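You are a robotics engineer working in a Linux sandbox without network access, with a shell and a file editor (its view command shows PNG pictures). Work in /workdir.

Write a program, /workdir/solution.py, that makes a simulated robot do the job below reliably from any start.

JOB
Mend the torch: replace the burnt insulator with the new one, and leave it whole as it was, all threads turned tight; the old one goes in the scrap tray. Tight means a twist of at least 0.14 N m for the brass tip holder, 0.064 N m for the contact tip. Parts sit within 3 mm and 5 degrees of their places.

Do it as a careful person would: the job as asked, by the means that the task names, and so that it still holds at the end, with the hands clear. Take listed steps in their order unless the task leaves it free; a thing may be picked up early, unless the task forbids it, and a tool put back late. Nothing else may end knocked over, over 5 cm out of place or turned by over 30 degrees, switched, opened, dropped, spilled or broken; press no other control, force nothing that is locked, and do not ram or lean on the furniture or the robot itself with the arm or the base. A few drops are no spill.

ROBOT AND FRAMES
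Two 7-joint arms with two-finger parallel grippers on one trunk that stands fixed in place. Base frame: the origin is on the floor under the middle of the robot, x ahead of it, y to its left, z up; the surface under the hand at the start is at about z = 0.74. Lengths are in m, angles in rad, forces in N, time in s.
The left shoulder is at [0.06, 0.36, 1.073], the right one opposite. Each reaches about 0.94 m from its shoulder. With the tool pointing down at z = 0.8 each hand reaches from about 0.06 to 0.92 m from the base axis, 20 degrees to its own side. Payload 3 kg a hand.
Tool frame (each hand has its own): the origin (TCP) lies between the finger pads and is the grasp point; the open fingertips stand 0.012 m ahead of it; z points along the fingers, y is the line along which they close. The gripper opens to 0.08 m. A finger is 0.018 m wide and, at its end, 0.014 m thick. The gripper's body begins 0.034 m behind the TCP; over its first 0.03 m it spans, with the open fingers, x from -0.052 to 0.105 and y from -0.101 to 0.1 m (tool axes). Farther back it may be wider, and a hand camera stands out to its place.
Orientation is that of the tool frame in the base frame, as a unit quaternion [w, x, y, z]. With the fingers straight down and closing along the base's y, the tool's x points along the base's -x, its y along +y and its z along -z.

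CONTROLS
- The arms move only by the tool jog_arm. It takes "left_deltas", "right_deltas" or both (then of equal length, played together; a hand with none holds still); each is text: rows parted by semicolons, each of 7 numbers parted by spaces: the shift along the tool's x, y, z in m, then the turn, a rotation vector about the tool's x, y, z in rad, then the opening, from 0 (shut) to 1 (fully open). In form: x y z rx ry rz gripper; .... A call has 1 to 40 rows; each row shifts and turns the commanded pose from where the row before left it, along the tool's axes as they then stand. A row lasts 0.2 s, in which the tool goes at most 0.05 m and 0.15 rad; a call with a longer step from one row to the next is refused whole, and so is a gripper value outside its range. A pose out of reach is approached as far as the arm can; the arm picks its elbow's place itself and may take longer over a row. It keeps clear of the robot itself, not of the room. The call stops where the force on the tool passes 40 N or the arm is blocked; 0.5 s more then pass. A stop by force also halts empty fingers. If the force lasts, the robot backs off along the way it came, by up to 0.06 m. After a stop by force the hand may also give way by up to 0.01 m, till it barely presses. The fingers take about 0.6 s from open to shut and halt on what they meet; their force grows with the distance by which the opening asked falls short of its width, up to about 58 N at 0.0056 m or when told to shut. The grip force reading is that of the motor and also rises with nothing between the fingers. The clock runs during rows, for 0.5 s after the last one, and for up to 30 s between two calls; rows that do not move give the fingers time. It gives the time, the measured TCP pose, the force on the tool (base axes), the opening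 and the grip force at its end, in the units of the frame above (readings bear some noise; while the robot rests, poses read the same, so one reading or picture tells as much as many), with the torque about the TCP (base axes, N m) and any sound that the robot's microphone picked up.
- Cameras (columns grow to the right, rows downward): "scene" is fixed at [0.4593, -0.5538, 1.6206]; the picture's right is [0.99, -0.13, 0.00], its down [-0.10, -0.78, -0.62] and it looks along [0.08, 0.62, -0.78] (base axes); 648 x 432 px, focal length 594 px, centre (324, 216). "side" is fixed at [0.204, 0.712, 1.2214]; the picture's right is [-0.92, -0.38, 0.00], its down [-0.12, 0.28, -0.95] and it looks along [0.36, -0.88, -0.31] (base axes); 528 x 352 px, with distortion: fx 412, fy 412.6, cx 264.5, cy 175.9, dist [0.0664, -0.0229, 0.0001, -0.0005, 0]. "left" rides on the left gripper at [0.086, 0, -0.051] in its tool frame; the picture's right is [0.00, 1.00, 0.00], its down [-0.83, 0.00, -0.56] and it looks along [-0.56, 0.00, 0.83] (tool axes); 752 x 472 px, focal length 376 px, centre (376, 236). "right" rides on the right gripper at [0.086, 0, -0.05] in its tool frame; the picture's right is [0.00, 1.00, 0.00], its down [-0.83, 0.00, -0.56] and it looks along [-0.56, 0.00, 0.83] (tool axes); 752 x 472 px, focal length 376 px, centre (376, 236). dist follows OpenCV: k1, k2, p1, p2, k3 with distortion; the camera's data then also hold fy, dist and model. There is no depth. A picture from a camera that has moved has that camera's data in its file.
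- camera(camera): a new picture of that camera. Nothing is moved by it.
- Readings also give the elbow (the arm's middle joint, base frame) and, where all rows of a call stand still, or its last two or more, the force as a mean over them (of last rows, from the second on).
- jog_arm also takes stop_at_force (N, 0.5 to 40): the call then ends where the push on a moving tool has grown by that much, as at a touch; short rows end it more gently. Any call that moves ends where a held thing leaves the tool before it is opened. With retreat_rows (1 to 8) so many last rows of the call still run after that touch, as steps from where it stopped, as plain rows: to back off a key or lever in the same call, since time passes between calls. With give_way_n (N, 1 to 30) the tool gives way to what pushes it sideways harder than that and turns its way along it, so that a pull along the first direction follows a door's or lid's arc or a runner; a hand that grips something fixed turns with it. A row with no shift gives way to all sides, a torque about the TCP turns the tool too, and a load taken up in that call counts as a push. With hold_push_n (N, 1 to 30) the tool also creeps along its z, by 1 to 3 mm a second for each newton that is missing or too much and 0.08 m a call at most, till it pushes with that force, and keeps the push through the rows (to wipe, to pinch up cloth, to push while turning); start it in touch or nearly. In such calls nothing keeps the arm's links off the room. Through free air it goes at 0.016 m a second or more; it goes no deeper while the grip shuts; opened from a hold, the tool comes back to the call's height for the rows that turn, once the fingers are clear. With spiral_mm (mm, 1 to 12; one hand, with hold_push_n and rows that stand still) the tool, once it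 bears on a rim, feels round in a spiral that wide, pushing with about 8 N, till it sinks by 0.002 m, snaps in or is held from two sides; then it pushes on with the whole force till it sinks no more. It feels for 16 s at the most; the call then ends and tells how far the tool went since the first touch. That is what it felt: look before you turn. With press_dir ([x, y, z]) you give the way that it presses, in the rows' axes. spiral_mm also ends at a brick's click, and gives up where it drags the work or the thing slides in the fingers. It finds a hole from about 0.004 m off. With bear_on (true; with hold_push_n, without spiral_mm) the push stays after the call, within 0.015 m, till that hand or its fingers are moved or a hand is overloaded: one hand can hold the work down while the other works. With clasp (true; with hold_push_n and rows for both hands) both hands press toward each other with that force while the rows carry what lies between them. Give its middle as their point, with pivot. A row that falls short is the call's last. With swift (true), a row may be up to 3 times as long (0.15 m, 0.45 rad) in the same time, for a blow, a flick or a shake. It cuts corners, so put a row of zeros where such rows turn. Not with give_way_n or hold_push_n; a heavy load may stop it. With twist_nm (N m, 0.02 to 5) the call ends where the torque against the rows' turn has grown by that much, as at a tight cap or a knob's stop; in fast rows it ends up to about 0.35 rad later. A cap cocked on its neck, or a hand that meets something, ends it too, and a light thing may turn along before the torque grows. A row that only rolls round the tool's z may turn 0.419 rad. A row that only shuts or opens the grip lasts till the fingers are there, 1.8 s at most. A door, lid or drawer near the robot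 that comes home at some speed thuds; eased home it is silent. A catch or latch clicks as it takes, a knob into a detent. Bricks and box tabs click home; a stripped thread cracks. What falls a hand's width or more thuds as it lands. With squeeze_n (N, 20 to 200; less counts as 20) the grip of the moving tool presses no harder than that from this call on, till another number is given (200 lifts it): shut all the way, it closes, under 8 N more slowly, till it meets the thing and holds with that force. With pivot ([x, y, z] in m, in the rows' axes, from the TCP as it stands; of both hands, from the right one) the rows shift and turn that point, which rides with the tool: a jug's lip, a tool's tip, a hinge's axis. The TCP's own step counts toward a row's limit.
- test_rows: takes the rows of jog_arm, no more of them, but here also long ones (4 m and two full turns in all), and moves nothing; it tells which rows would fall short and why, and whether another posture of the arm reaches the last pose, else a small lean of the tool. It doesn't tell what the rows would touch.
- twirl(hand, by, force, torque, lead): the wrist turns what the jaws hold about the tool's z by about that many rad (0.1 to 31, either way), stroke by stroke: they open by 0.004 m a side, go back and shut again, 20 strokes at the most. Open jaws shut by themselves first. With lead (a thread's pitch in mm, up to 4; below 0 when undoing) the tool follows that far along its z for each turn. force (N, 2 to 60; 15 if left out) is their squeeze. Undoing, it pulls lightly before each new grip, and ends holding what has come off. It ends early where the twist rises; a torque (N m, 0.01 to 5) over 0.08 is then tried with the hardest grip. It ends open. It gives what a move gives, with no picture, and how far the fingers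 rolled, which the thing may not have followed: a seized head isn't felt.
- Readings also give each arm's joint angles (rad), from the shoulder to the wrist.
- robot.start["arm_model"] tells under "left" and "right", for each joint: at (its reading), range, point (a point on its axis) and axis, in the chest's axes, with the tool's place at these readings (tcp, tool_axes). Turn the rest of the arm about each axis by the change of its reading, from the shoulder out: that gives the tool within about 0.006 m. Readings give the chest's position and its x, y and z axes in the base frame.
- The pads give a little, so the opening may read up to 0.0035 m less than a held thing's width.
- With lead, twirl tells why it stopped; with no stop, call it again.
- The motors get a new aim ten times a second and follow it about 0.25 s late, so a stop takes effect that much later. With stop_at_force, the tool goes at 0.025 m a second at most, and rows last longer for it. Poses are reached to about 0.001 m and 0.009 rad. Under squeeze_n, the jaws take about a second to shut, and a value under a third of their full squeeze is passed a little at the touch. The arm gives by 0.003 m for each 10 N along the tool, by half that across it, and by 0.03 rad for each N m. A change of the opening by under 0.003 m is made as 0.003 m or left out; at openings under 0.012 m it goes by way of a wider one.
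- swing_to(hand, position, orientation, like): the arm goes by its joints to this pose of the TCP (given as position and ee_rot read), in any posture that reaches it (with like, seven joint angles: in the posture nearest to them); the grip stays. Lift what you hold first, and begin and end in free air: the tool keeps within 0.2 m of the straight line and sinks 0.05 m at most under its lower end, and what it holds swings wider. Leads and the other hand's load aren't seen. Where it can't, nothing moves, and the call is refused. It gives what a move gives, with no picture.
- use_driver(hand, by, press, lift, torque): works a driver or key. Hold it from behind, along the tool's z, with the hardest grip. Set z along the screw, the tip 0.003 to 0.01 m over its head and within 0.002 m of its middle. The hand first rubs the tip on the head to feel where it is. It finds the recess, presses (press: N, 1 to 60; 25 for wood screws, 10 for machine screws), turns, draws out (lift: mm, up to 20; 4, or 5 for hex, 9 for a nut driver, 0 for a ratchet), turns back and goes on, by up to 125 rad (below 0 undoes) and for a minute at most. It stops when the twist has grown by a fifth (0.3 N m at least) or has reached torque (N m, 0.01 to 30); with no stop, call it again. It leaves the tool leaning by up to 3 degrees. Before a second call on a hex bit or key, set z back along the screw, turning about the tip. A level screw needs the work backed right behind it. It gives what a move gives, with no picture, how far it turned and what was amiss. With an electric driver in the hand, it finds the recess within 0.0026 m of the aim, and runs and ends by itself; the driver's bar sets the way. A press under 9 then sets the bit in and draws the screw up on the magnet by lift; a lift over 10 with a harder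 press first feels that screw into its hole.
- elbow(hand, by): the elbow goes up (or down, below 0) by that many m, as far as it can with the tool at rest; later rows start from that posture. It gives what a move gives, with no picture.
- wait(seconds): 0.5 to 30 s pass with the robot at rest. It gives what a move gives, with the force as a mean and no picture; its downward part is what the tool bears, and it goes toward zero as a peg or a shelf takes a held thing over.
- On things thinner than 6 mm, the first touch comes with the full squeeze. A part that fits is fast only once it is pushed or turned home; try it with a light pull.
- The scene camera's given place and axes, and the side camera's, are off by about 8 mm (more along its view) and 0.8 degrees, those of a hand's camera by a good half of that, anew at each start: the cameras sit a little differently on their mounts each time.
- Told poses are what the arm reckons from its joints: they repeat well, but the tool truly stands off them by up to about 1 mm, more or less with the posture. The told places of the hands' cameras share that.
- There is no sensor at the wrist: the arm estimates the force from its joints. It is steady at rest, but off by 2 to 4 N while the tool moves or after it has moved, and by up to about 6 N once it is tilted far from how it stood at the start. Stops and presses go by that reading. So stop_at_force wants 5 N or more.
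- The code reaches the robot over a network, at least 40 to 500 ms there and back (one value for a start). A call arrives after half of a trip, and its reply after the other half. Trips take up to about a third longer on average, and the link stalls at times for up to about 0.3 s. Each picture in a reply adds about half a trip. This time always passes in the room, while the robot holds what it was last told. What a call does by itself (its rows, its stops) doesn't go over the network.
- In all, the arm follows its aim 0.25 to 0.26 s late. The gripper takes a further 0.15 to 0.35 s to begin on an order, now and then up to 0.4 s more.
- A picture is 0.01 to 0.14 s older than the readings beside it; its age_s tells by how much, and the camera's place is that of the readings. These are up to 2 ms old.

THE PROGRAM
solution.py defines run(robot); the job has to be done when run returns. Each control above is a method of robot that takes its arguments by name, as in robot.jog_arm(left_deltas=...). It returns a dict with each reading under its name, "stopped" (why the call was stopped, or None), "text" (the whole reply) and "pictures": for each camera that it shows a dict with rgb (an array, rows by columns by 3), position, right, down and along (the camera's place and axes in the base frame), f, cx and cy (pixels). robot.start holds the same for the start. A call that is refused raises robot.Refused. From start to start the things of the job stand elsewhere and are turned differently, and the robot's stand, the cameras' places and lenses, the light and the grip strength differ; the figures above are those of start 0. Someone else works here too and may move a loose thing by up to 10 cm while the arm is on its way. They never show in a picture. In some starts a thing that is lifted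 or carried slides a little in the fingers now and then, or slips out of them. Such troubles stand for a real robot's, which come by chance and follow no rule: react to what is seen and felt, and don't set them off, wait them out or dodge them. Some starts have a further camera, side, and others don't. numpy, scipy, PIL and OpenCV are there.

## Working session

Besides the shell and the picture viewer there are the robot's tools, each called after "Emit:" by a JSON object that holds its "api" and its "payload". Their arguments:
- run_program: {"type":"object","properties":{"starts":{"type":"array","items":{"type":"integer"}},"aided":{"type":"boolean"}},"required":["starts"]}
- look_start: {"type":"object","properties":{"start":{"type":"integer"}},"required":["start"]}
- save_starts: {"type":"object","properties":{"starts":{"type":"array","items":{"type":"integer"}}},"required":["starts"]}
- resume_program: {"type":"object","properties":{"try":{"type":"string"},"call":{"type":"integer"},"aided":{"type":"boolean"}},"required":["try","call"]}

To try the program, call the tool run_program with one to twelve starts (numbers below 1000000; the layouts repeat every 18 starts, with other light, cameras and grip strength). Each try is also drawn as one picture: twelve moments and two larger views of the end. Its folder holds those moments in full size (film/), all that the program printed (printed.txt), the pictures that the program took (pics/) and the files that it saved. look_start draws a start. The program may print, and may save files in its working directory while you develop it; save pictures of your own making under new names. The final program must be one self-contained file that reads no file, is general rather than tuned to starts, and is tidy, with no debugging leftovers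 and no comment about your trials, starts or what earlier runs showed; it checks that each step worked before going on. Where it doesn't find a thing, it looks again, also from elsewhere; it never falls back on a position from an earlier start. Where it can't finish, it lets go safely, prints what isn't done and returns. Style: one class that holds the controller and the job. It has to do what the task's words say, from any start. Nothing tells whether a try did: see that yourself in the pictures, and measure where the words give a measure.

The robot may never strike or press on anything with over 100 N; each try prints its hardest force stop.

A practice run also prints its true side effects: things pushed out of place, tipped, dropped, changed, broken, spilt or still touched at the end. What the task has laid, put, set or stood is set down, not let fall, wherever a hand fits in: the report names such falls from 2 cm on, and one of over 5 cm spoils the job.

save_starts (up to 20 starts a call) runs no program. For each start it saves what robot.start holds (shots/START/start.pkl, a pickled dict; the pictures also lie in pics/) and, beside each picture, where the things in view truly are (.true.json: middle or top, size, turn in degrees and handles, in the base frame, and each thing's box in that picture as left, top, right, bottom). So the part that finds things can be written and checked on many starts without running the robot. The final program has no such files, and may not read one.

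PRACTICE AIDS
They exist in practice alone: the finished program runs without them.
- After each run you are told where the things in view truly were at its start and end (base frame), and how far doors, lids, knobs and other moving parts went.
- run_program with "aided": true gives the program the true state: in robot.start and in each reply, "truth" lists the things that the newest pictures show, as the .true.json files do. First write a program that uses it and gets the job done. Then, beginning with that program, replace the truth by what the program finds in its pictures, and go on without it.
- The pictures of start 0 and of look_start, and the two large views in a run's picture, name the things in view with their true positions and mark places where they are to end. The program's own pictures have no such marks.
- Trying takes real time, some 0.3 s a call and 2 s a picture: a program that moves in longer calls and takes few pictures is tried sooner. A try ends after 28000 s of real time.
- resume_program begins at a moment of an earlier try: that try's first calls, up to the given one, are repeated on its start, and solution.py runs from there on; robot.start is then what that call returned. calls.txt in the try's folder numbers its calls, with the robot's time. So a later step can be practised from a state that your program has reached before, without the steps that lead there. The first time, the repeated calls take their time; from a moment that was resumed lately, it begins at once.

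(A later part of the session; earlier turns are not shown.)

```bash
cd /workdir && ls && wc -l main.py dev.py && sed -n 1,330p main.py
```

```text
dev.py
ed.py
last.sh
lg.py
lib.py
main.py
mk.sh
montage.py
o2.py
o3.py
o4.py
o5.py
off.py
old
pics
rp.py
runs
shots
solution.py
start0
t1.py
t2.py
tmp
  978 main.py
   27 dev.py
 1005 total
"""Mends a welding torch: strips its head onto the rack, scraps the burnt insulator, rebuilds the head on the new one.

A pose is (x, y, z, yaw, lean): the fingers point down, lean about their closing line and turn about the vertical.
"""
from collections import namedtuple
from types import SimpleNamespace

import cv2
import numpy as np
from scipy.ndimage import gaussian_filter1d, map_coordinates
from scipy.optimize import least_squares
from scipy.spatial.transform import Rotation

# rims: (height over its foot, radius); home: height of its foot on the torch; grip: height of the TCP over its foot;
# width: what the fingers meet there; peg: its place along the rack.
Part = namedtuple("Part", "name rims home grip width peg")
INSULATOR_RIMS = ((0, .0135), (.011, .0135), (.020, .0104))
NOZZLE = Part("gas nozzle", ((0, .0135), (.046, .0135), (.069, .0098)), .867, .037, .027, -.110)
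HOLDER = Part("tip holder", ((0, .0095), (.025, .0095), (.040, .006), (.051, .0035)), .883, .0195, .019, 0.)
DIFFUSER = Part("diffuser", ((0, .0105), (.018, .0105)), .865, .016, .021, .055)
RING = Part("nozzle ring", ((0, .014), (.011, .014)), .856, .0138, .028, .110)
BURNT = Part("burnt insulator", INSULATOR_RIMS, .845, .015, .027, None)
NEW = Part("new insulator", INSULATOR_RIMS, .845, .015, .027, None)

TABLE, TRAY_FLOOR, PLATE_TOP, RACK_TOP, TRAY_RIM, STUB_TOP, TORCH_TOP = .740, .744, .748, .752, .770, .8915, .936
RACK_HALF, PLATE_HALF, PLATE_AHEAD, TRAY_HALF = (.135, .022), (.0816, .05), .0516, (.06, .045)
PEG_HEIGHT, RACK_HOLE, MOUTH_RADIUS = .007, -.055, .00785
PITCH, THREAD_LENGTH = .0015, .0045
TIP_GRIP, TIP_WIDTH = .922, .012
HOLDER_TWIST, TIP_TWIST = .16, .085
CIRCLE = np.array([[np.cos(angle), np.sin(angle), 0] for angle in np.arange(32) * np.pi / 16])

SHOULDER = {"left": np.array([.06, .36, 1.073]), "right": np.array([.06, -.36, 1.073])}
YAW_RANGE = {"left": (-3.3, 1.75), "right": (-1.75, 3.3)}
REST = {"left": (.42, .40, 1.15, 0, 0), "right": (.42, -.40, 1.15, 0, 0)}
OVERVIEWS = ((.42, 0, 1.2, 0, 0), (.68, .04, 1.1, -.6, .3), (.68, -.2, 1.1, 1.6, .2), (.55, .1, 1.15, 1.2, .1),
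             (.55, -.3, 1.15, -1.2, .1), (.6, -.1, 1.15, 3.1, .2))
FULL_SQUEEZE, LIGHT_SQUEEZE = 200, 22

# Colours, as bounds on the logarithms of red/green, blue/green and green, less those of the table.
COLOURS = {
    "table": ((-.09, .09), (-.07, .07), (-.9, .6)),
    "blue": ((-3, .1), (.35, 3), (-3, 3)),
    "red": ((.5, 5), (-.15, .3), (-3, 3)),
    "green": ((-3, -.4), (-3, -.2), (-3, 3)),
    "copper": ((.5, 2), (-1.2, -.25), (-3, .3)),
    "orange": ((.65, 1.3), (-4, -.8), (-.3, 3)),
    "paper": ((.14, .32), (-.02, .11), (.1, 3)),
    "beige": ((.14, .45), (-1.2, -.10), (-1.3, 3)),
}


class TorchRepair:
    def __init__(self, robot):
        self.robot = robot
        self.reading = robot.start
        self.hand = "right"
        self.aim = {hand: self.measured(hand) for hand in SHOULDER}
        self.aim_is_exact = {hand: False for hand in SHOULDER}
        self.gap = {hand: .08 for hand in SHOULDER}
        self.mount = {hand: np.zeros(6) for hand in SHOULDER}
        self.calibrated = set()
        self.torch = self.rack = None
        self.scenery = {}
        self.places = {}
        self.held = None
        self.to_do = []

    # ------------------------------------------------------------------ moving

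    @staticmethod
    def rotation(poses):
        """The tool's axes at a pose, or at each of several."""
        angles = np.asarray(poses, float)[..., 3:5]
        return Rotation.from_euler("ZY", angles + [0, np.pi]).as_matrix()

    @staticmethod
    def bearing(hand, places):
        """The direction from the shoulder to a place."""
        offset = np.asarray(places, float)[..., :2] - SHOULDER[hand][:2]
        return np.arctan2(offset[..., 1], offset[..., 0])

    def measured(self, hand=None):
        hand = hand or self.hand
        position = self.reading[hand + "_position"]
        axes = Rotation.from_quat(np.roll(self.reading[hand + "_ee_rot"], -1)).as_matrix()
        roll = self.reading[hand + "_joint angles"][6]
        rough = self.bearing(hand, position) + (roll if hand == "left" else -roll)
        yaw = rough + (np.arctan2(-axes[0, 1], axes[1, 1]) - rough + np.pi) % (2 * np.pi) - np.pi
        return np.array([*position, yaw, np.arctan2(axes[2, 0], -axes[2, 2])])

    def reachable(self, hand, poses):
        poses = np.atleast_2d(poses)
        along = self.rotation(poses)[:, :, 2]
        flange = poses[:, :3] - .207 * along - SHOULDER[hand]
        lengthwise = (flange * along).sum(1)
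        crosswise = np.linalg.norm(flange - lengthwise[:, None] * along, axis=1)
        stretch = np.hypot(lengthwise, crosswise - .088)
        roll = poses[:, 3] - self.bearing(hand, poses)
        low, high = YAW_RANGE[hand]
        spare = .3 * np.abs(poses[:, 4])
        return (stretch < .695) & (stretch > .27) & (roll >= low + spare) & (roll <= high - spare)

    def go(self, pose=None, z=None, yaw=None, step=.04, turn=.14, **options):
        """Moves the working hand in a straight line. Tells whether it got there without a stop."""
        start = self.aim[self.hand]
        goal = np.array(start if pose is None else pose, float)
        goal[2] = goal[2] if z is None else z
        goal[3] = goal[3] if yaw is None else yaw
        change = goal - start
        count = max(1, int(np.ceil(max(np.linalg.norm(change[:3]) / step, np.linalg.norm(change[3:]) / turn))))
        path = np.linspace(start, goal, count + 1)
        axes = self.rotation(path)
        shifts = np.einsum("nij,ni->nj", axes[:-1], np.diff(path[:, :3], axis=0))
        turns = Rotation.from_matrix(axes[:-1].transpose(0, 2, 1) @ axes[1:]).as_rotvec()
        for first in range(0, count, 40):
            self.jog(np.hstack([shifts, turns])[first:first + 40], **options)
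            if self.reading["stopped"]:
                gone = (self.measured() - start) @ change / max(change @ change, 1e-12)
                self.aim[self.hand] = start + np.clip(gone, 0, 1) * change
                self.aim_is_exact[self.hand] = False
                return False
        self.aim[self.hand] = goal
        return True

    def jog(self, steps, **options):
        rows = [[*step, self.gap[self.hand] / .08] for step in steps]
        text = ";".join(" ".join(f"{value:.7f}" for value in row) for row in rows)
        self.reading = self.robot.jog_arm(**{self.hand + "_deltas": text}, **options)

    def reset_aim(self):
        """After a stop the robot's own aim is not known exactly: gives it the present one again, in free air."""
        if not self.aim_is_exact[self.hand]:
            pose = self.aim[self.hand]
            orientation = np.roll(Rotation.from_matrix(self.rotation(pose)).as_quat(), 1)
            self.reading = self.robot.swing_to(hand=self.hand, position=pose[:3].tolist(),
                                               orientation=orientation.tolist(),
                                               like=list(self.reading[self.hand + "_joint angles"]))
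            self.aim_is_exact[self.hand] = True

    def travel(self, pose):
        """Goes up, across and down to a pose, as low as what stands on the table allows."""
        pose = np.array(pose, float)
        start = self.aim[self.hand]
        path = np.linspace(start, pose, 30)
        for height in np.arange(max(start[2], pose[2]), 1.3, .015):
            path[:, 2] = height - .015
            if self.clearance(path, self.gap[self.hand]).min() > .012:
                break
        if height > start[2] + .001:
            self.go(z=height)
        self.reset_aim()
        arrived = self.go(pose, z=height) and (height < pose[2] + .001 or self.go(pose))
        if not arrived or np.linalg.norm(self.measured()[:3] - pose[:3]) > .005:
            raise RuntimeError(f"the {self.hand} hand did not get to {pose[:3].round(3)}")

    def use(self, hand):
        """Makes this hand the working one, with the other out of its way."""
        if hand != self.hand:
            self.travel(REST[self.hand])
            self.hand = hand

    def set_gap(self, gap):
        if abs(gap - self.gap[self.hand]) > 1e-4:
            self.gap[self.hand] = gap
            self.jog([np.zeros(6)])

    def shut(self, squeeze=FULL_SQUEEZE):
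        self.gap[self.hand] = 0.
        self.jog([np.zeros(6)], squeeze_n=squeeze)

    def grips(self, width):
        return -.0045 < self.reading[self.hand + "_finger_gap"] - width < .0015

    def push(self):
        """The force with which the hand bears down."""
        return self.reading[self.hand + "_wrist_force"][2]

    def lower(self, z, step=.0015):
        """Feels its way down to a height. Gives how far above it the hand came to rest."""
        free = self.push()
        for _ in range(4):
            self.go(z=z, step=step, stop_at_force=6)
            short = self.measured()[2] - z
            if short < .0012 or self.push() - free > 3:
                break
        return short

    # ------------------------------------------------------------------ what stands in the way

    @staticmethod
    def point_on(frame, ahead, aside=0.):
        """The place (x, y) that lies so far ahead and to the left in a frame (x, y, heading)."""
        cos, sin = np.cos(frame[2]), np.sin(frame[2])
        return np.array([frame[0] + cos * ahead - sin * aside, frame[1] + sin * ahead + cos * aside])

    def block(self, frame, ahead, aside, half, top, rounding=0.):
        return (*self.point_on(frame, ahead, aside), frame[2], *half, rounding, top)

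    def obstacles(self):
        """Upright blocks: x, y, heading, half length, half width, rounding, top."""
        blocks = [block for group in self.scenery.values() for block in group]
        if self.torch is not None:
            blocks += [self.block(self.torch, PLATE_AHEAD, 0, PLATE_HALF, PLATE_TOP),
                       self.block(self.torch, 0, 0, (0, 0), TORCH_TOP + .004, .015),
                       self.block(self.torch, .025, 0, (.025, .010), .820),
                       self.block(self.torch, .062, 0, (.013, .024), .805),
                       self.block(self.torch, .096, 0, (.018, .012), .797, .003),
                       self.block(self.rack, 0, 0, RACK_HALF, RACK_TOP)]
            blocks += [self.block(self.torch, ahead, aside, (0, 0), .7505, .005)
                       for ahead in (-.018, .121) for aside in (-.038, .038)]
        for part, place in self.places.items():
            for height, radius in part.rims:
                centre = place.foot + height * place.axis
                top = centre[2] + radius * np.hypot(*place.axis[:2]) + .003
                blocks.append((*centre[:2], 0, 0, 0, radius + .001, top))
        return blocks

    @staticmethod
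    def shell(*spans, spacing=.008):
        """Points all over the faces of a box."""
        ticks = [np.linspace(low, high, int(np.ceil(abs(high - low) / spacing)) + 1) for low, high in spans]
        points = np.stack(np.meshgrid(*ticks), -1).reshape(-1, 3)
        return points[np.isclose(points[:, :, None], np.array(spans)).any(axis=(1, 2))]

    def finger_points(self, gap):
        finger = self.shell((-.009, .009), (0, .0145), (-.034, .012), spacing=.0046)
        finger[:, 1] = gap / 2 + finger[:, 1] * np.interp(finger[:, 2], [-.034, -.006], [1.85, 1])
        return [finger, finger * [1, -1, 1]]

    def hand_points(self, gap):
        """The outside of the gripper, its camera and what it holds, in the tool's axes."""
        palm = self.shell((-.021, .021), (-.103, .103), (-.1, -.034), spacing=.011)
        palm[:, 0] *= np.interp(palm[:, 2], [-.065, -.034], [1.5, 1])
        points = [*self.finger_points(self.held.width if self.held else gap), palm,
                  self.shell((-.053, -.029), (-.019, .019), (-.09, -.045), spacing=.015),
                  self.shell((.072, .114), (-.02, .02), (-.09, -.047), spacing=.014),
                  self.shell((.03, .08), (-.008, .008), (-.1, -.07), spacing=.016),
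                  self.shell((-.05, .05), (-.05, .05), (-.24, -.1), spacing=.022)]
        if self.held:
            points.append(self.rim_points(self.held.part, self.held.foot, self.held.axis, 8))
        return np.vstack(points)

    def room(self, points, blocks):
        """How far each point is from the nearest block. A gap over a top counts sixfold, as heights are well known."""
        room = 6 * (points[..., 2] - TABLE)
        flat = points.reshape(-1, 3)
        low, high = flat.min(0), flat.max(0)
        for x, y, heading, half_length, half_width, rounding, top in blocks:
            span = np.hypot(half_length, half_width) + rounding + .1
            if low[2] > top + .02 or (low[:2] - span > (x, y)).any() or (high[:2] + span < (x, y)).any():
                continue
            near = points[..., 2] < top + .02
            dx, dy, dz = (points[near] - (x, y, top)).T
            ahead = np.abs(dx * np.cos(heading) + dy * np.sin(heading)) - half_length
            aside = np.abs(dy * np.cos(heading) - dx * np.sin(heading)) - half_width
            beside = np.hypot(ahead.clip(0), aside.clip(0)) + np.maximum(ahead, aside).clip(None, 0) - rounding
            room[near] = np.minimum(room[near], np.maximum(beside, 6 * dz))
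        return room

    def clearance(self, poses, gap, loaded=True):
        held, self.held = self.held, self.held if loaded else None
        points = self.hand_points(gap)
        self.held = held
        poses = np.atleast_2d(poses)
        return self.room(poses[:, None, :3] + points @ self.rotation(poses).transpose(0, 2, 1), self.obstacles()).min(1)

    def choose(self, hand, poses, gap, cost=0., enough=.009):
        """The index of the pose in reach that best weighs clearance against cost, and its clearance."""
        poses = np.array(poses, float)
        clearance = np.full(len(poses), -1.)
        within = np.flatnonzero(self.reachable(hand, poses))
        for chunk in np.array_split(within, len(within) // 200 + 1):
            if len(chunk):
                clearance[chunk] = self.clearance(poses[chunk], gap, loaded=False)
        roll = poses[:, 3] - self.bearing(hand, poses) - np.mean(YAW_RANGE[hand])
        merit = np.minimum(clearance, enough) + .03 * clearance.clip(None, .04) - .0003 * np.abs(roll) - cost
        best = int(np.argmax(np.where(clearance > .001, merit, -9)))
        return best, clearance[best]

    # ------------------------------------------------------------------ seeing

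    def view(self, picture, hand):
        logs = np.log(cv2.GaussianBlur(picture["rgb"].astype(np.float32), (0, 0), .7) + 4)
        tint = np.dstack([logs[..., 0] - logs[..., 1], logs[..., 2] - logs[..., 1], logs[..., 1]])
        sample = tint[::4, ::4].reshape(-1, 3)
        greenish = sample[(np.abs(sample[:, 0] + .25) < .15) & (np.abs(sample[:, 1] + .13) < .12)]
        table = np.median(greenish, axis=0) if len(greenish) > 200 else np.array([-.2, -.1, 4.7])
        axes = Rotation.from_matrix(np.column_stack([picture[key] for key in ("right", "down", "along")])).as_matrix()
        view = SimpleNamespace(hand=hand, rgb=picture["rgb"].astype(np.float32), tint=tint - table.astype(np.float32),
                               origin=np.array(picture["position"]), axes=axes, focal=picture["f"],
                               centre=np.array([picture["cx"], picture["cy"]]) - .5, pose=self.measured(hand))
        own = self.finger_points(self.reading[hand + "_finger_gap"])
        if self.held and hand == self.hand:
            own.append(self.rim_points(self.held.part, self.held.foot, self.held.axis, 12))
        clear = np.ones(tint.shape[:2], np.uint8)
        for points in own:
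            pixels = self.project(view, view.pose[:3] + points @ self.rotation(view.pose).T)
            cv2.fillConvexPoly(clear, cv2.convexHull(pixels.astype(np.int32)), 0)
        view.clear = cv2.erode(clear, np.ones((51, 51)))
        view.inside = cv2.erode(view.clear, np.ones((7, 7)), borderValue=0)
        return view

    def look(self, pose=None):
        if pose is not None:
            self.travel(pose)
        return self.view(self.robot.camera(camera=self.hand)["pictures"][self.hand], self.hand)

    def camera(self, view, mount=None):
        mount = self.mount[view.hand] if mount is None else mount
        return view.origin + view.axes @ mount[:3], view.axes @ Rotation.from_rotvec(mount[3:]).as_matrix()

    def project(self, view, points, mount=None):
        origin, axes = self.camera(view, mount)
        local = (np.asarray(points) - origin) @ axes
        return local[..., :2] / local[..., 2:].clip(.005) * view.focal + view.centre

    def on_level(self, view, pixels, z):
        """Where the lines of sight through these pixels meet a height."""
        origin, axes = self.camera(view)
        rays = np.insert((np.asarray(pixels, float) - view.centre) / view.focal, 2, 1, axis=-1) @ axes.T
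        return origin + rays * (z - origin[2]) / rays[..., 2:].clip(None, -1e-3)

    @staticmethod
    def in_view(view, pixels):
        return map_coordinates(view.inside, [pixels[..., 1], pixels[..., 0]], order=0) > 0

    @staticmethod
    def sample(image, pixels):
        return map_coordinates(image, [pixels[..., 1], pixels[..., 0]], order=1, mode="nearest")
```

```bash
cd /workdir && sed -n 330,680p main.py
```

```text
        return map_coordinates(image, [pixels[..., 1], pixels[..., 0]], order=1, mode="nearest")

    @staticmethod
    def mask(view, colour):
        low, high = np.array(COLOURS[colour]).T
        return ((view.tint > low) & (view.tint < high)).all(-1) * view.clear

    def share(self, views, colour, points):
        """For each row of points, the share that shows this colour, averaged over the views."""
        shares = []
        for view in views:
            pixels = self.project(view, points)
            seen = self.sample(self.mask(view, colour).astype(np.float32), pixels) * self.in_view(view, pixels)
            shares.append(seen.mean(-1))
        return np.mean(shares, axis=0)

    def patches(self, view, colour, z, join=3):
        """The outlines of this colour's patches, laid on a height, largest first; and whether each is wholly seen."""
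        mask = cv2.morphologyEx(self.mask(view, colour), cv2.MORPH_OPEN, np.ones((2, 2)))
        mask = cv2.morphologyEx(mask, cv2.MORPH_CLOSE, np.ones((join, join)))
        found = []
        for contour in cv2.findContours(mask, cv2.RETR_EXTERNAL, cv2.CHAIN_APPROX_SIMPLE)[0]:
            if cv2.contourArea(contour) > 25:
                outline = self.on_level(view, contour[:, 0], z)[:, :2].astype(np.float32)
                found.append(SimpleNamespace(outline=outline, area=cv2.contourArea(outline), pixels=contour[:, 0],
                                             whole=self.in_view(view, contour[:, 0]).all()))
        return sorted(found, key=lambda patch: -patch.area)

    def find_box(self, views, colour, z, half, slack):
        """The frame (x, y, heading of its length) of a rectangle of this colour and size, or None."""
        for view in views:
            for patch in self.patches(view, colour, z, join=7)[:3]:
                centre, size, angle = cv2.minAreaRect(patch.outline)
                if patch.whole and np.abs(np.sort(size)[::-1] - 2 * np.array(half)).max() < slack:
                    return np.array([*centre, np.radians(angle + (90 if size[1] > size[0] else 0))])
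        return None

    def overviews(self):
        """Pictures of the table from above, each from somewhere else."""
        for x, y, z, yaw, lean in OVERVIEWS:
            if not self.held:
                self.use("right")
            side = 1 if self.hand == "right" else -1
            yield self.look((x, side * y, z, side * yaw, lean))

    # ------------------------------------------------------------------ the fixed things

    def find_torch(self, views):
        """The place of the torch's axis, where two views agree on a copper column, or None."""
        grid = np.mgrid[.3:.95:.003, -.5:.4:.003]
        places = grid.reshape(2, -1).T
        columns = np.stack([np.insert(places, 2, z, axis=1) for z in np.linspace(.875, .92, 6)], axis=1)
        shares = np.sort([self.share([view], "copper", columns) for view in views], axis=0)[-2:].sum(0)
        smooth = cv2.GaussianBlur(shares.reshape(grid.shape[1:]), (0, 0), 2)
        return places[np.argmax(smooth)] if shares.max() > 1.3 else None

    def find_heading(self, views, axis):
        """The way from the torch's axis to its clamp: the one in which its plate covers the table."""
        headings = np.radians(np.arange(-180, 180, 1))
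        shares = []
        for spread in (-.004, .004):
            points, normals = self.rectangle((0, 0, 0), PLATE_AHEAD, PLATE_HALF, PLATE_TOP)
            turned = (points + spread * normals) @ Rotation.from_euler("Z", -headings[:, None]).as_matrix()
            shares.append(self.share(views, "table", turned + [*axis, 0]))
        return headings[np.argmax(shares[1] - shares[0])]

    def rectangle(self, frame, ahead, half, z):
        """Points along the sides of a level rectangle, and their outward normals."""
        points, normals = [], []
        for axis in (0, 1):
            for sign in (-1, 1):
                for offset in np.arange(.005 - half[1 - axis], half[1 - axis] - .004, .005):
                    local = np.roll([sign * half[axis], offset], axis)
                    points.append([*self.point_on(frame, ahead + local[0], local[1]), z])
                    normals.append([*self.point_on((0, 0, frame[2]), *np.roll([sign, 0], axis)), 0])
        return np.array(points), np.array(normals)

    def outlines(self, rack, torch=None):
        """Edges to fit: points, outward normals, colour channel, and +1 where the inside is the brighter."""
        edges = [(*self.rectangle(rack, 0, RACK_HALF, RACK_TOP), 2, 1)]
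        if torch is not None:
            edges += [(*self.rectangle(torch[2:], PLATE_AHEAD, PLATE_HALF, PLATE_TOP), 2, 1),
                      (CIRCLE * MOUTH_RADIUS + [*torch[:2], TORCH_TOP], CIRCLE, 0, -1)]
        return edges

    def trace(self, view, points, normals, channel, sign, reach):
        """Looks for the edge within reach of each point. Gives which were found, where, and the normals there."""
        pixels = self.project(view, points)
        tangents = self.project(view, points + 1e-4 * np.cross([0, 0, 1], normals)) - pixels
        across = tangents[:, ::-1] * [1, -1] / np.linalg.norm(tangents, axis=1, keepdims=True).clip(1e-9)
        across *= np.sign(((self.project(view, points + 1e-4 * normals) - pixels) * across).sum(1, keepdims=True))
        seen = np.flatnonzero(self.in_view(view, pixels))
        if not len(seen):
            return seen, pixels[seen], across[seen]
        distance = np.median(np.linalg.norm(points[seen] - view.origin, axis=1))
        limit = max(2.5, reach * view.focal / distance)
        steps = np.arange(-limit - 2, limit + 2.01, .25)
        profiles = self.sample(view.rgb[..., channel], pixels[seen, None] + steps[:, None] * across[seen, None])
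        slopes = (-4 * sign * gaussian_filter1d(profiles, 3, axis=1, order=1))[:, 8:-8]
        peak = slopes.argmax(1)
        good = (slopes.max(1) > 5) & (peak > 0) & (peak < slopes.shape[1] - 1)
        seen, peak, slopes = seen[good], peak[good], slopes[good]
        before, at, after = (slopes[np.arange(len(peak)), peak + shift] for shift in (-1, 0, 1))
        offsets = steps[8 + peak] + .125 * (before - after) / np.minimum(before - 2 * at + after, -1e-9)
        return seen, pixels[seen] + offsets[:, None] * across[seen], across[seen]

    def adjust(self, views, reaches, state, free):
        """Fits the first `free` values of the state to the edges in these views, and counts the points that then fit.

        The state is the camera's mount (6), the rack (3) and, if given, the nozzle's mouth (2) and the torch's plate (3).
        """
        state = np.array(state)

        def edges_at(values):
            values = np.r_[values, state[free:]]
            return self.outlines(values[6:9], values[9:] if len(values) > 9 else None)

        def errors(values):
            edges = edges_at(values)
            return [((self.project(view, edges[kind][0][seen], values[:6]) - pixels) * across).sum(1)
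                    for view, kind, seen, pixels, across in traces]

        for reach in reaches:
            traces = [(view, kind, *self.trace(view, *edge, reach))
                      for view in views for kind, edge in enumerate(edges_at(state[:free]))]
            state[:free] = least_squares(lambda values: np.r_[np.concatenate(errors(values)), values[:6] / .005],
                                         state[:free], loss="cauchy", f_scale=.5, x_scale=1e-3, max_nfev=15).x
            self.mount[self.hand] = state[:6].copy()
        fitting = np.zeros(3)
        for (_, kind, *_), error in zip(traces, errors(state[:free])):
            fitting[kind] += (np.abs(error) < 1).sum()
        return state, fitting

    def find_mouth(self, views, near):
        """The middle of the nozzle's mouth: a bright rim round a dark bore."""
        centres = np.mgrid[-.014:.0141:.0005, -.014:.0141:.0005].reshape(2, -1).T + near
        contrast = np.zeros(len(centres))
        for view in views:
            for radius, sign in ((MOUTH_RADIUS + .001, 1), (MOUTH_RADIUS - .001, -1)):
                pixels = self.project(view, np.insert(centres, 2, TORCH_TOP, axis=1)[:, None] + radius * CIRCLE)
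                contrast += sign * self.sample(np.log(view.rgb[..., 0] + 10), pixels).mean(1)
        return centres[np.argmax(contrast)]

    def survey(self):
        """Finds the torch and the rack, first roughly, then to a fraction of a millimetre."""
        views = [self.view(self.robot.start["pictures"][hand], hand) for hand in ("right", "left")]
        self.hand = "left"
        self.use("right")
        for view in self.overviews():
            views.insert(0, view)
            axis, rack = self.find_torch(views), self.find_box(views, "blue", RACK_TOP, RACK_HALF, .025)
            if axis is not None and rack is not None:
                break
        else:
            raise RuntimeError("the torch and its rack were not found")
        self.torch, self.rack = np.r_[axis, self.find_heading(views, axis)], rack
        for turn in (0, .4):
            over_torch = [self.look((*axis, .985, self.bearing("right", axis) + yaw - turn, 0))
                          for yaw in (-.9, .4, 1.6, 2.8)]
            over_rack = [self.look((*rack[:2], .95, self.bearing("right", rack) + yaw - turn, 0)) for yaw in (3.1, 1.6, 0)]
            close = over_torch + over_rack
            state, _ = self.adjust(close + views[:1], (.012, .008, .005, .003, .002), np.r_[np.zeros(6), rack], 9)
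            mouth = self.find_mouth(over_torch, axis)
            state = np.r_[state, mouth, mouth, self.find_heading(close, mouth)]
            print("ROUGH", state)
            state, fitting = self.adjust(close, (.002, .001, .001), state, len(state))
            print("FINE", state, fitting)
            if (fitting > (150, 100, 60)).all():
                break
        else:
            raise RuntimeError("the torch and its rack could not be measured")
        self.rack, self.axis, self.torch = state[6:9], state[9:11], state[11:]
        ends = np.array([[*self.point_on(self.rack, sign * RACK_HOLE), RACK_TOP] for sign in (1, -1)])
        brightness = sum(self.sample(view.tint[..., 2], self.project(view, ends)) for view in over_rack[::2])
        self.rack[2] += np.pi * (brightness[0] > brightness[1])
        self.calibrated.add("right")
        for view in views[::-1]:
            if view.hand == "right":
                self.note_scenery(view)

    def calibrate_left(self):
        """Fits the left camera's mount to the torch's plate and the rack, whose places are known by now."""
        if "left" not in self.calibrated:
            self.use("left")
            place = (min(self.torch[0], .62), self.torch[1] + .08)
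            views = [self.look((*place, 1.03, yaw, 0)) for yaw in (-.2, -1.4, -2.6)]
            print("LEFT", self.adjust(views, (.009, .006, .004, .002, .0015), np.r_[np.zeros(6), self.rack, self.axis, self.torch], 6))
            self.calibrated.add("left")

    def note_scenery(self, view):
        """Notes the tray, the green label plate and the leaflet, as far as this view shows them."""
        tray = self.find_box([view], "red", TRAY_RIM - .004, TRAY_HALF, .025)
        if tray is not None:
            self.tray = tray
            self.scenery["tray"] = [self.block(tray, 0, 0, TRAY_HALF, TRAY_FLOOR)] + [
                wall for sign in (-1, 1) for wall in (
                    self.block(tray, sign * TRAY_HALF[0], 0, (.005, TRAY_HALF[1]), TRAY_RIM + .003),
                    self.block(tray, 0, sign * TRAY_HALF[1], (TRAY_HALF[0], .005), TRAY_RIM + .003))]
        for patch in self.patches(view, "green", TABLE + .004, join=7)[:1]:
            if patch.whole and patch.area > .001:
                centre, size, angle = cv2.minAreaRect(patch.outline)
                self.scenery["label"] = [(*centre, np.radians(angle), size[0] / 2, size[1] / 2, .004, TABLE + .015)]
        for patch in self.patches(view, "paper", TABLE)[:1]:
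            corners = cv2.approxPolyDP(cv2.convexHull(patch.outline), .006, True)[:, 0].astype(float)
            sides = np.roll(corners, -1, axis=0) - corners
            middles = corners + sides / 2
            lengths = np.linalg.norm(sides, axis=1)
            distances = np.where(lengths > .2, np.linalg.norm(middles - self.torch[:2], axis=1), 9)
            foot = np.argmin(distances)
            if patch.area > .03 and distances[foot] < .5 and "leaflet" not in self.scenery:
                frame = np.array([*middles[foot], np.arctan2(sides[foot, 0], -sides[foot, 1])])
                if (self.point_on(frame, 1) - frame[:2]) @ (corners.mean(0) - frame[:2]) < 0:
                    frame[2] += np.pi
                half_width = max(lengths[foot], .42 - lengths[foot] / 2) / 2 + .03
                self.scenery["leaflet"] = [self.block(frame, .15 + (depth - .006) / 2, 0,
                                                      (.15 - (depth - .006) / 2, half_width), TABLE + height)
                                           for depth, height in ((0, .05), (.018, .11), (.04, .19), (.07, .28))]
        return tray is not None

    # ------------------------------------------------------------------ loose parts

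    @staticmethod
    def rim_points(part, foot, axis, count=48):
        """Points round the rims of a part."""
        first = np.cross(axis, [.01, 1, .02] if abs(axis[1]) < .9 else [1, 0, 0])
        first /= np.linalg.norm(first)
        angles = np.linspace(0, 2 * np.pi, count, endpoint=False)[:, None]
        ring = np.cos(angles) * first + np.sin(angles) * np.cross(axis, first)
        return np.vstack([foot + height * axis + radius * ring for height, radius in part.rims])

    def floor_at(self, xy):
        """The height of the table, or of the plate, rack or tray, at a place."""
        floors = [block for block in self.obstacles() if block[6] in (TRAY_FLOOR, PLATE_TOP, RACK_TOP)]
        return max([block[6] for block in floors if self.room(np.array([[*xy, TABLE + .001]]), [block])[0] < 0],
                   default=TABLE)

    def spot(self, view, part, near=None):
        """The patch of this view that is most like the part, or None."""
        height, radius = part.rims[-1][0], part.rims[0][1]
        best = None
        for patch in self.patches(view, "beige", TABLE + height / 2):
            hull = cv2.convexHull(patch.outline)
            middle = np.array([*cv2.minEnclosingCircle(hull)[0], TABLE + height / 2])
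            size = cv2.contourArea(hull) / (np.pi * radius ** 2)
            leaflet = self.room(middle[None], self.scenery.get("leaflet", []))[0]
            if not patch.whole or not .35 < size < 2.6 or leaflet < 0 or patch.area < .45 * cv2.contourArea(hull):
                continue
            if self.hidden(view.origin, middle, [block for block in self.obstacles() if block[6] > TORCH_TOP]):
                continue
            if near is not None and np.linalg.norm(middle[:2] - near[:2]) > .025:
                continue
            if best is None or abs(size - 1.3) < abs(best.size - 1.3):
                best = SimpleNamespace(view=view, pixels=patch.pixels, middle=middle, size=size)
        return best

    def hidden(self, eye, points, blocks):
        """The share of these points that the blocks hide from the eye."""
        points = np.atleast_2d(points)
        lines = points[:, None] + np.linspace(0, 1, 120)[1:, None] * (eye - points)[:, None]
        return (self.room(lines, blocks) < 0).any(1).mean()

    def fit_part(self, part, sightings, upright=False):
        """The place (foot, axis) at which the part's outline best matches these patches, and the misfit."""
        angles = np.linspace(0, 2 * np.pi, 24, endpoint=False)
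        ways = np.array([np.cos(angles), np.sin(angles)])
        middle = sightings[-1].middle
        half, floor = part.rims[-1][0] / 2, self.floor_at(middle[:2])

        def place(values, seed):
            axis = (seed * Rotation.from_rotvec([values[3], values[4], 0])).apply([0, 0, 1])
            if upright:
                return np.array([*values[:2], floor]), np.array([0, 0, 1.])
            return values[:3] - half * axis, axis

        def errors(values, seed):
            rims = self.rim_points(part, *place(values, seed))
            gaps = [((self.project(seen.view, rims) @ ways).max(0) - (seen.pixels @ ways).max(0) - values[5])
                    * np.linalg.norm(seen.view.origin - middle) / seen.view.focal for seen in sightings]
            sunk = (rims[:, 2].min() - floor) / 10
            return np.r_[np.concatenate(gaps), sunk, values[5] * 1e-4] * 1000

        seeds = [Rotation.identity()]
        if not upright:
            seeds += [Rotation.from_euler("Y", np.pi)]
            seeds += [Rotation.from_euler("ZY", [heading, np.pi / 2]) for heading in np.arange(6) * np.pi / 3]
        fits = [least_squares(errors, np.r_[middle, 0, 0, 0], args=(seed,), loss="cauchy", f_scale=.4, max_nfev=30,
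                              x_scale=[1e-3, 1e-3, 1e-3, .1, .1, 1]) for seed in seeds]
        best = int(np.argmin([fit.cost for fit in fits]))
        foot, axis = place(fits[best].x, seeds[best])
        return SimpleNamespace(foot=foot, axis=axis, misfit=np.percentile(np.abs(fits[best].fun), 70) / 1000)

    def centre_of_bore(self, views, middle, radius):
        for reach in (.0015, .0008):
            traces = [(view, *self.trace(view, middle + radius * CIRCLE, CIRCLE, 0, -1, reach)) for view in views]
            fit = least_squares(lambda values: np.concatenate([
                ((self.project(view, np.r_[values[:2], middle[2]] + values[2] * CIRCLE[seen]) - pixels) * across).sum(1)
                for view, seen, pixels, across in traces]), [*middle[:2], radius], loss="cauchy", f_scale=.5, x_scale=1e-3)
            middle = np.r_[fit.x[:2], middle[2]]
            print("BORE", fit.x, len(fit.fun), np.median(np.abs(fit.fun)))
        return middle[:2]

    def viewpoints(self, middle):
        """The hand and two poses from which it sees a place closely, from two sides, with little in the way."""
        rim = middle + .014 * np.array([[1, 0, 0], [0, 1, 0], [-1, 0, 0], [0, -1, 0], [0, 0, .5]])
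        tall = [block for block in self.obstacles() if block[6] > TRAY_RIM]
        choices = []
        for hand in ("right", "left"):
            poses = np.array([(0, 0, 0, yaw, lean) for yaw in np.arange(-4.2, 4.3, .3) for lean in (-.3, 0, .3)] * 2)
            distances = np.repeat([.15, .22], len(poses) // 2)
            axes = self.rotation(poses)
            eyes = middle - distances[:, None] * (axes @ [-.56, 0, .83])
            poses[:, :3] = eyes - axes @ [.086, 0, -.051]
            usable = self.reachable(hand, poses)
            usable[usable] = self.clearance(poses[usable] - [0, 0, .01, 0, 0], .08) > .015 if usable.any() else False
            if usable.sum() > 1:
                poses, eyes, distances = poses[usable], eyes[usable], distances[usable]
                costs = np.array([4 * self.hidden(eye, rim, tall) for eye in eyes]) + 4 * distances + .3 * np.abs(poses[:, 4])
                sights = (eyes - middle) / distances[:, None]
                pairs = (costs + costs[:, None] + 4 * np.clip(sights @ sights.T - .7, 0, None)
                         + .05 * np.abs(poses[:, 3] - poses[:, 3, None]))
                first, second = np.unravel_index(pairs.argmin(), pairs.shape)
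                choices.append((pairs.min() + .8 * (hand == "left"), hand, poses[[first, second]]))
        if not choices:
            raise RuntimeError("a part lies where neither hand can look at it")
        return min(choices, key=lambda choice: choice[0])[1:]

    def locate(self, part):
        """Searches the table for a loose part and measures how it lies."""
        self.places.pop(part, None)
        for view in self.overviews():
            self.note_scenery(view)
            seen = self.spot(view, part)
            if seen is None:
                continue
            hand, poses = self.viewpoints(seen.middle)
            self.work_with(hand)
            self.set_gap(.08)
            poses = sorted(poses, key=lambda pose: abs(pose[3] - self.aim[hand][3]))
            sightings = [self.spot(self.look(pose), part, seen.middle) for pose in poses]
            if all(sightings):
                place = self.fit_part(part, sightings)
                if place.axis[2] > np.cos(.17):
                    place = self.fit_part(part, sightings, upright=True)
                    print("COARSE", place.foot)
                    place.foot[:2] = self.centre_of_bore([seen.view for seen in sightings], place.foot + [0, 0, .02], .0081)
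                print("LOCATED", part.name, place.foot, place.axis, place.misfit)
                if place.misfit < .0016:
                    return place
        raise RuntimeError(f"the {part.name} was not found")

    def work_with(self, hand):
```

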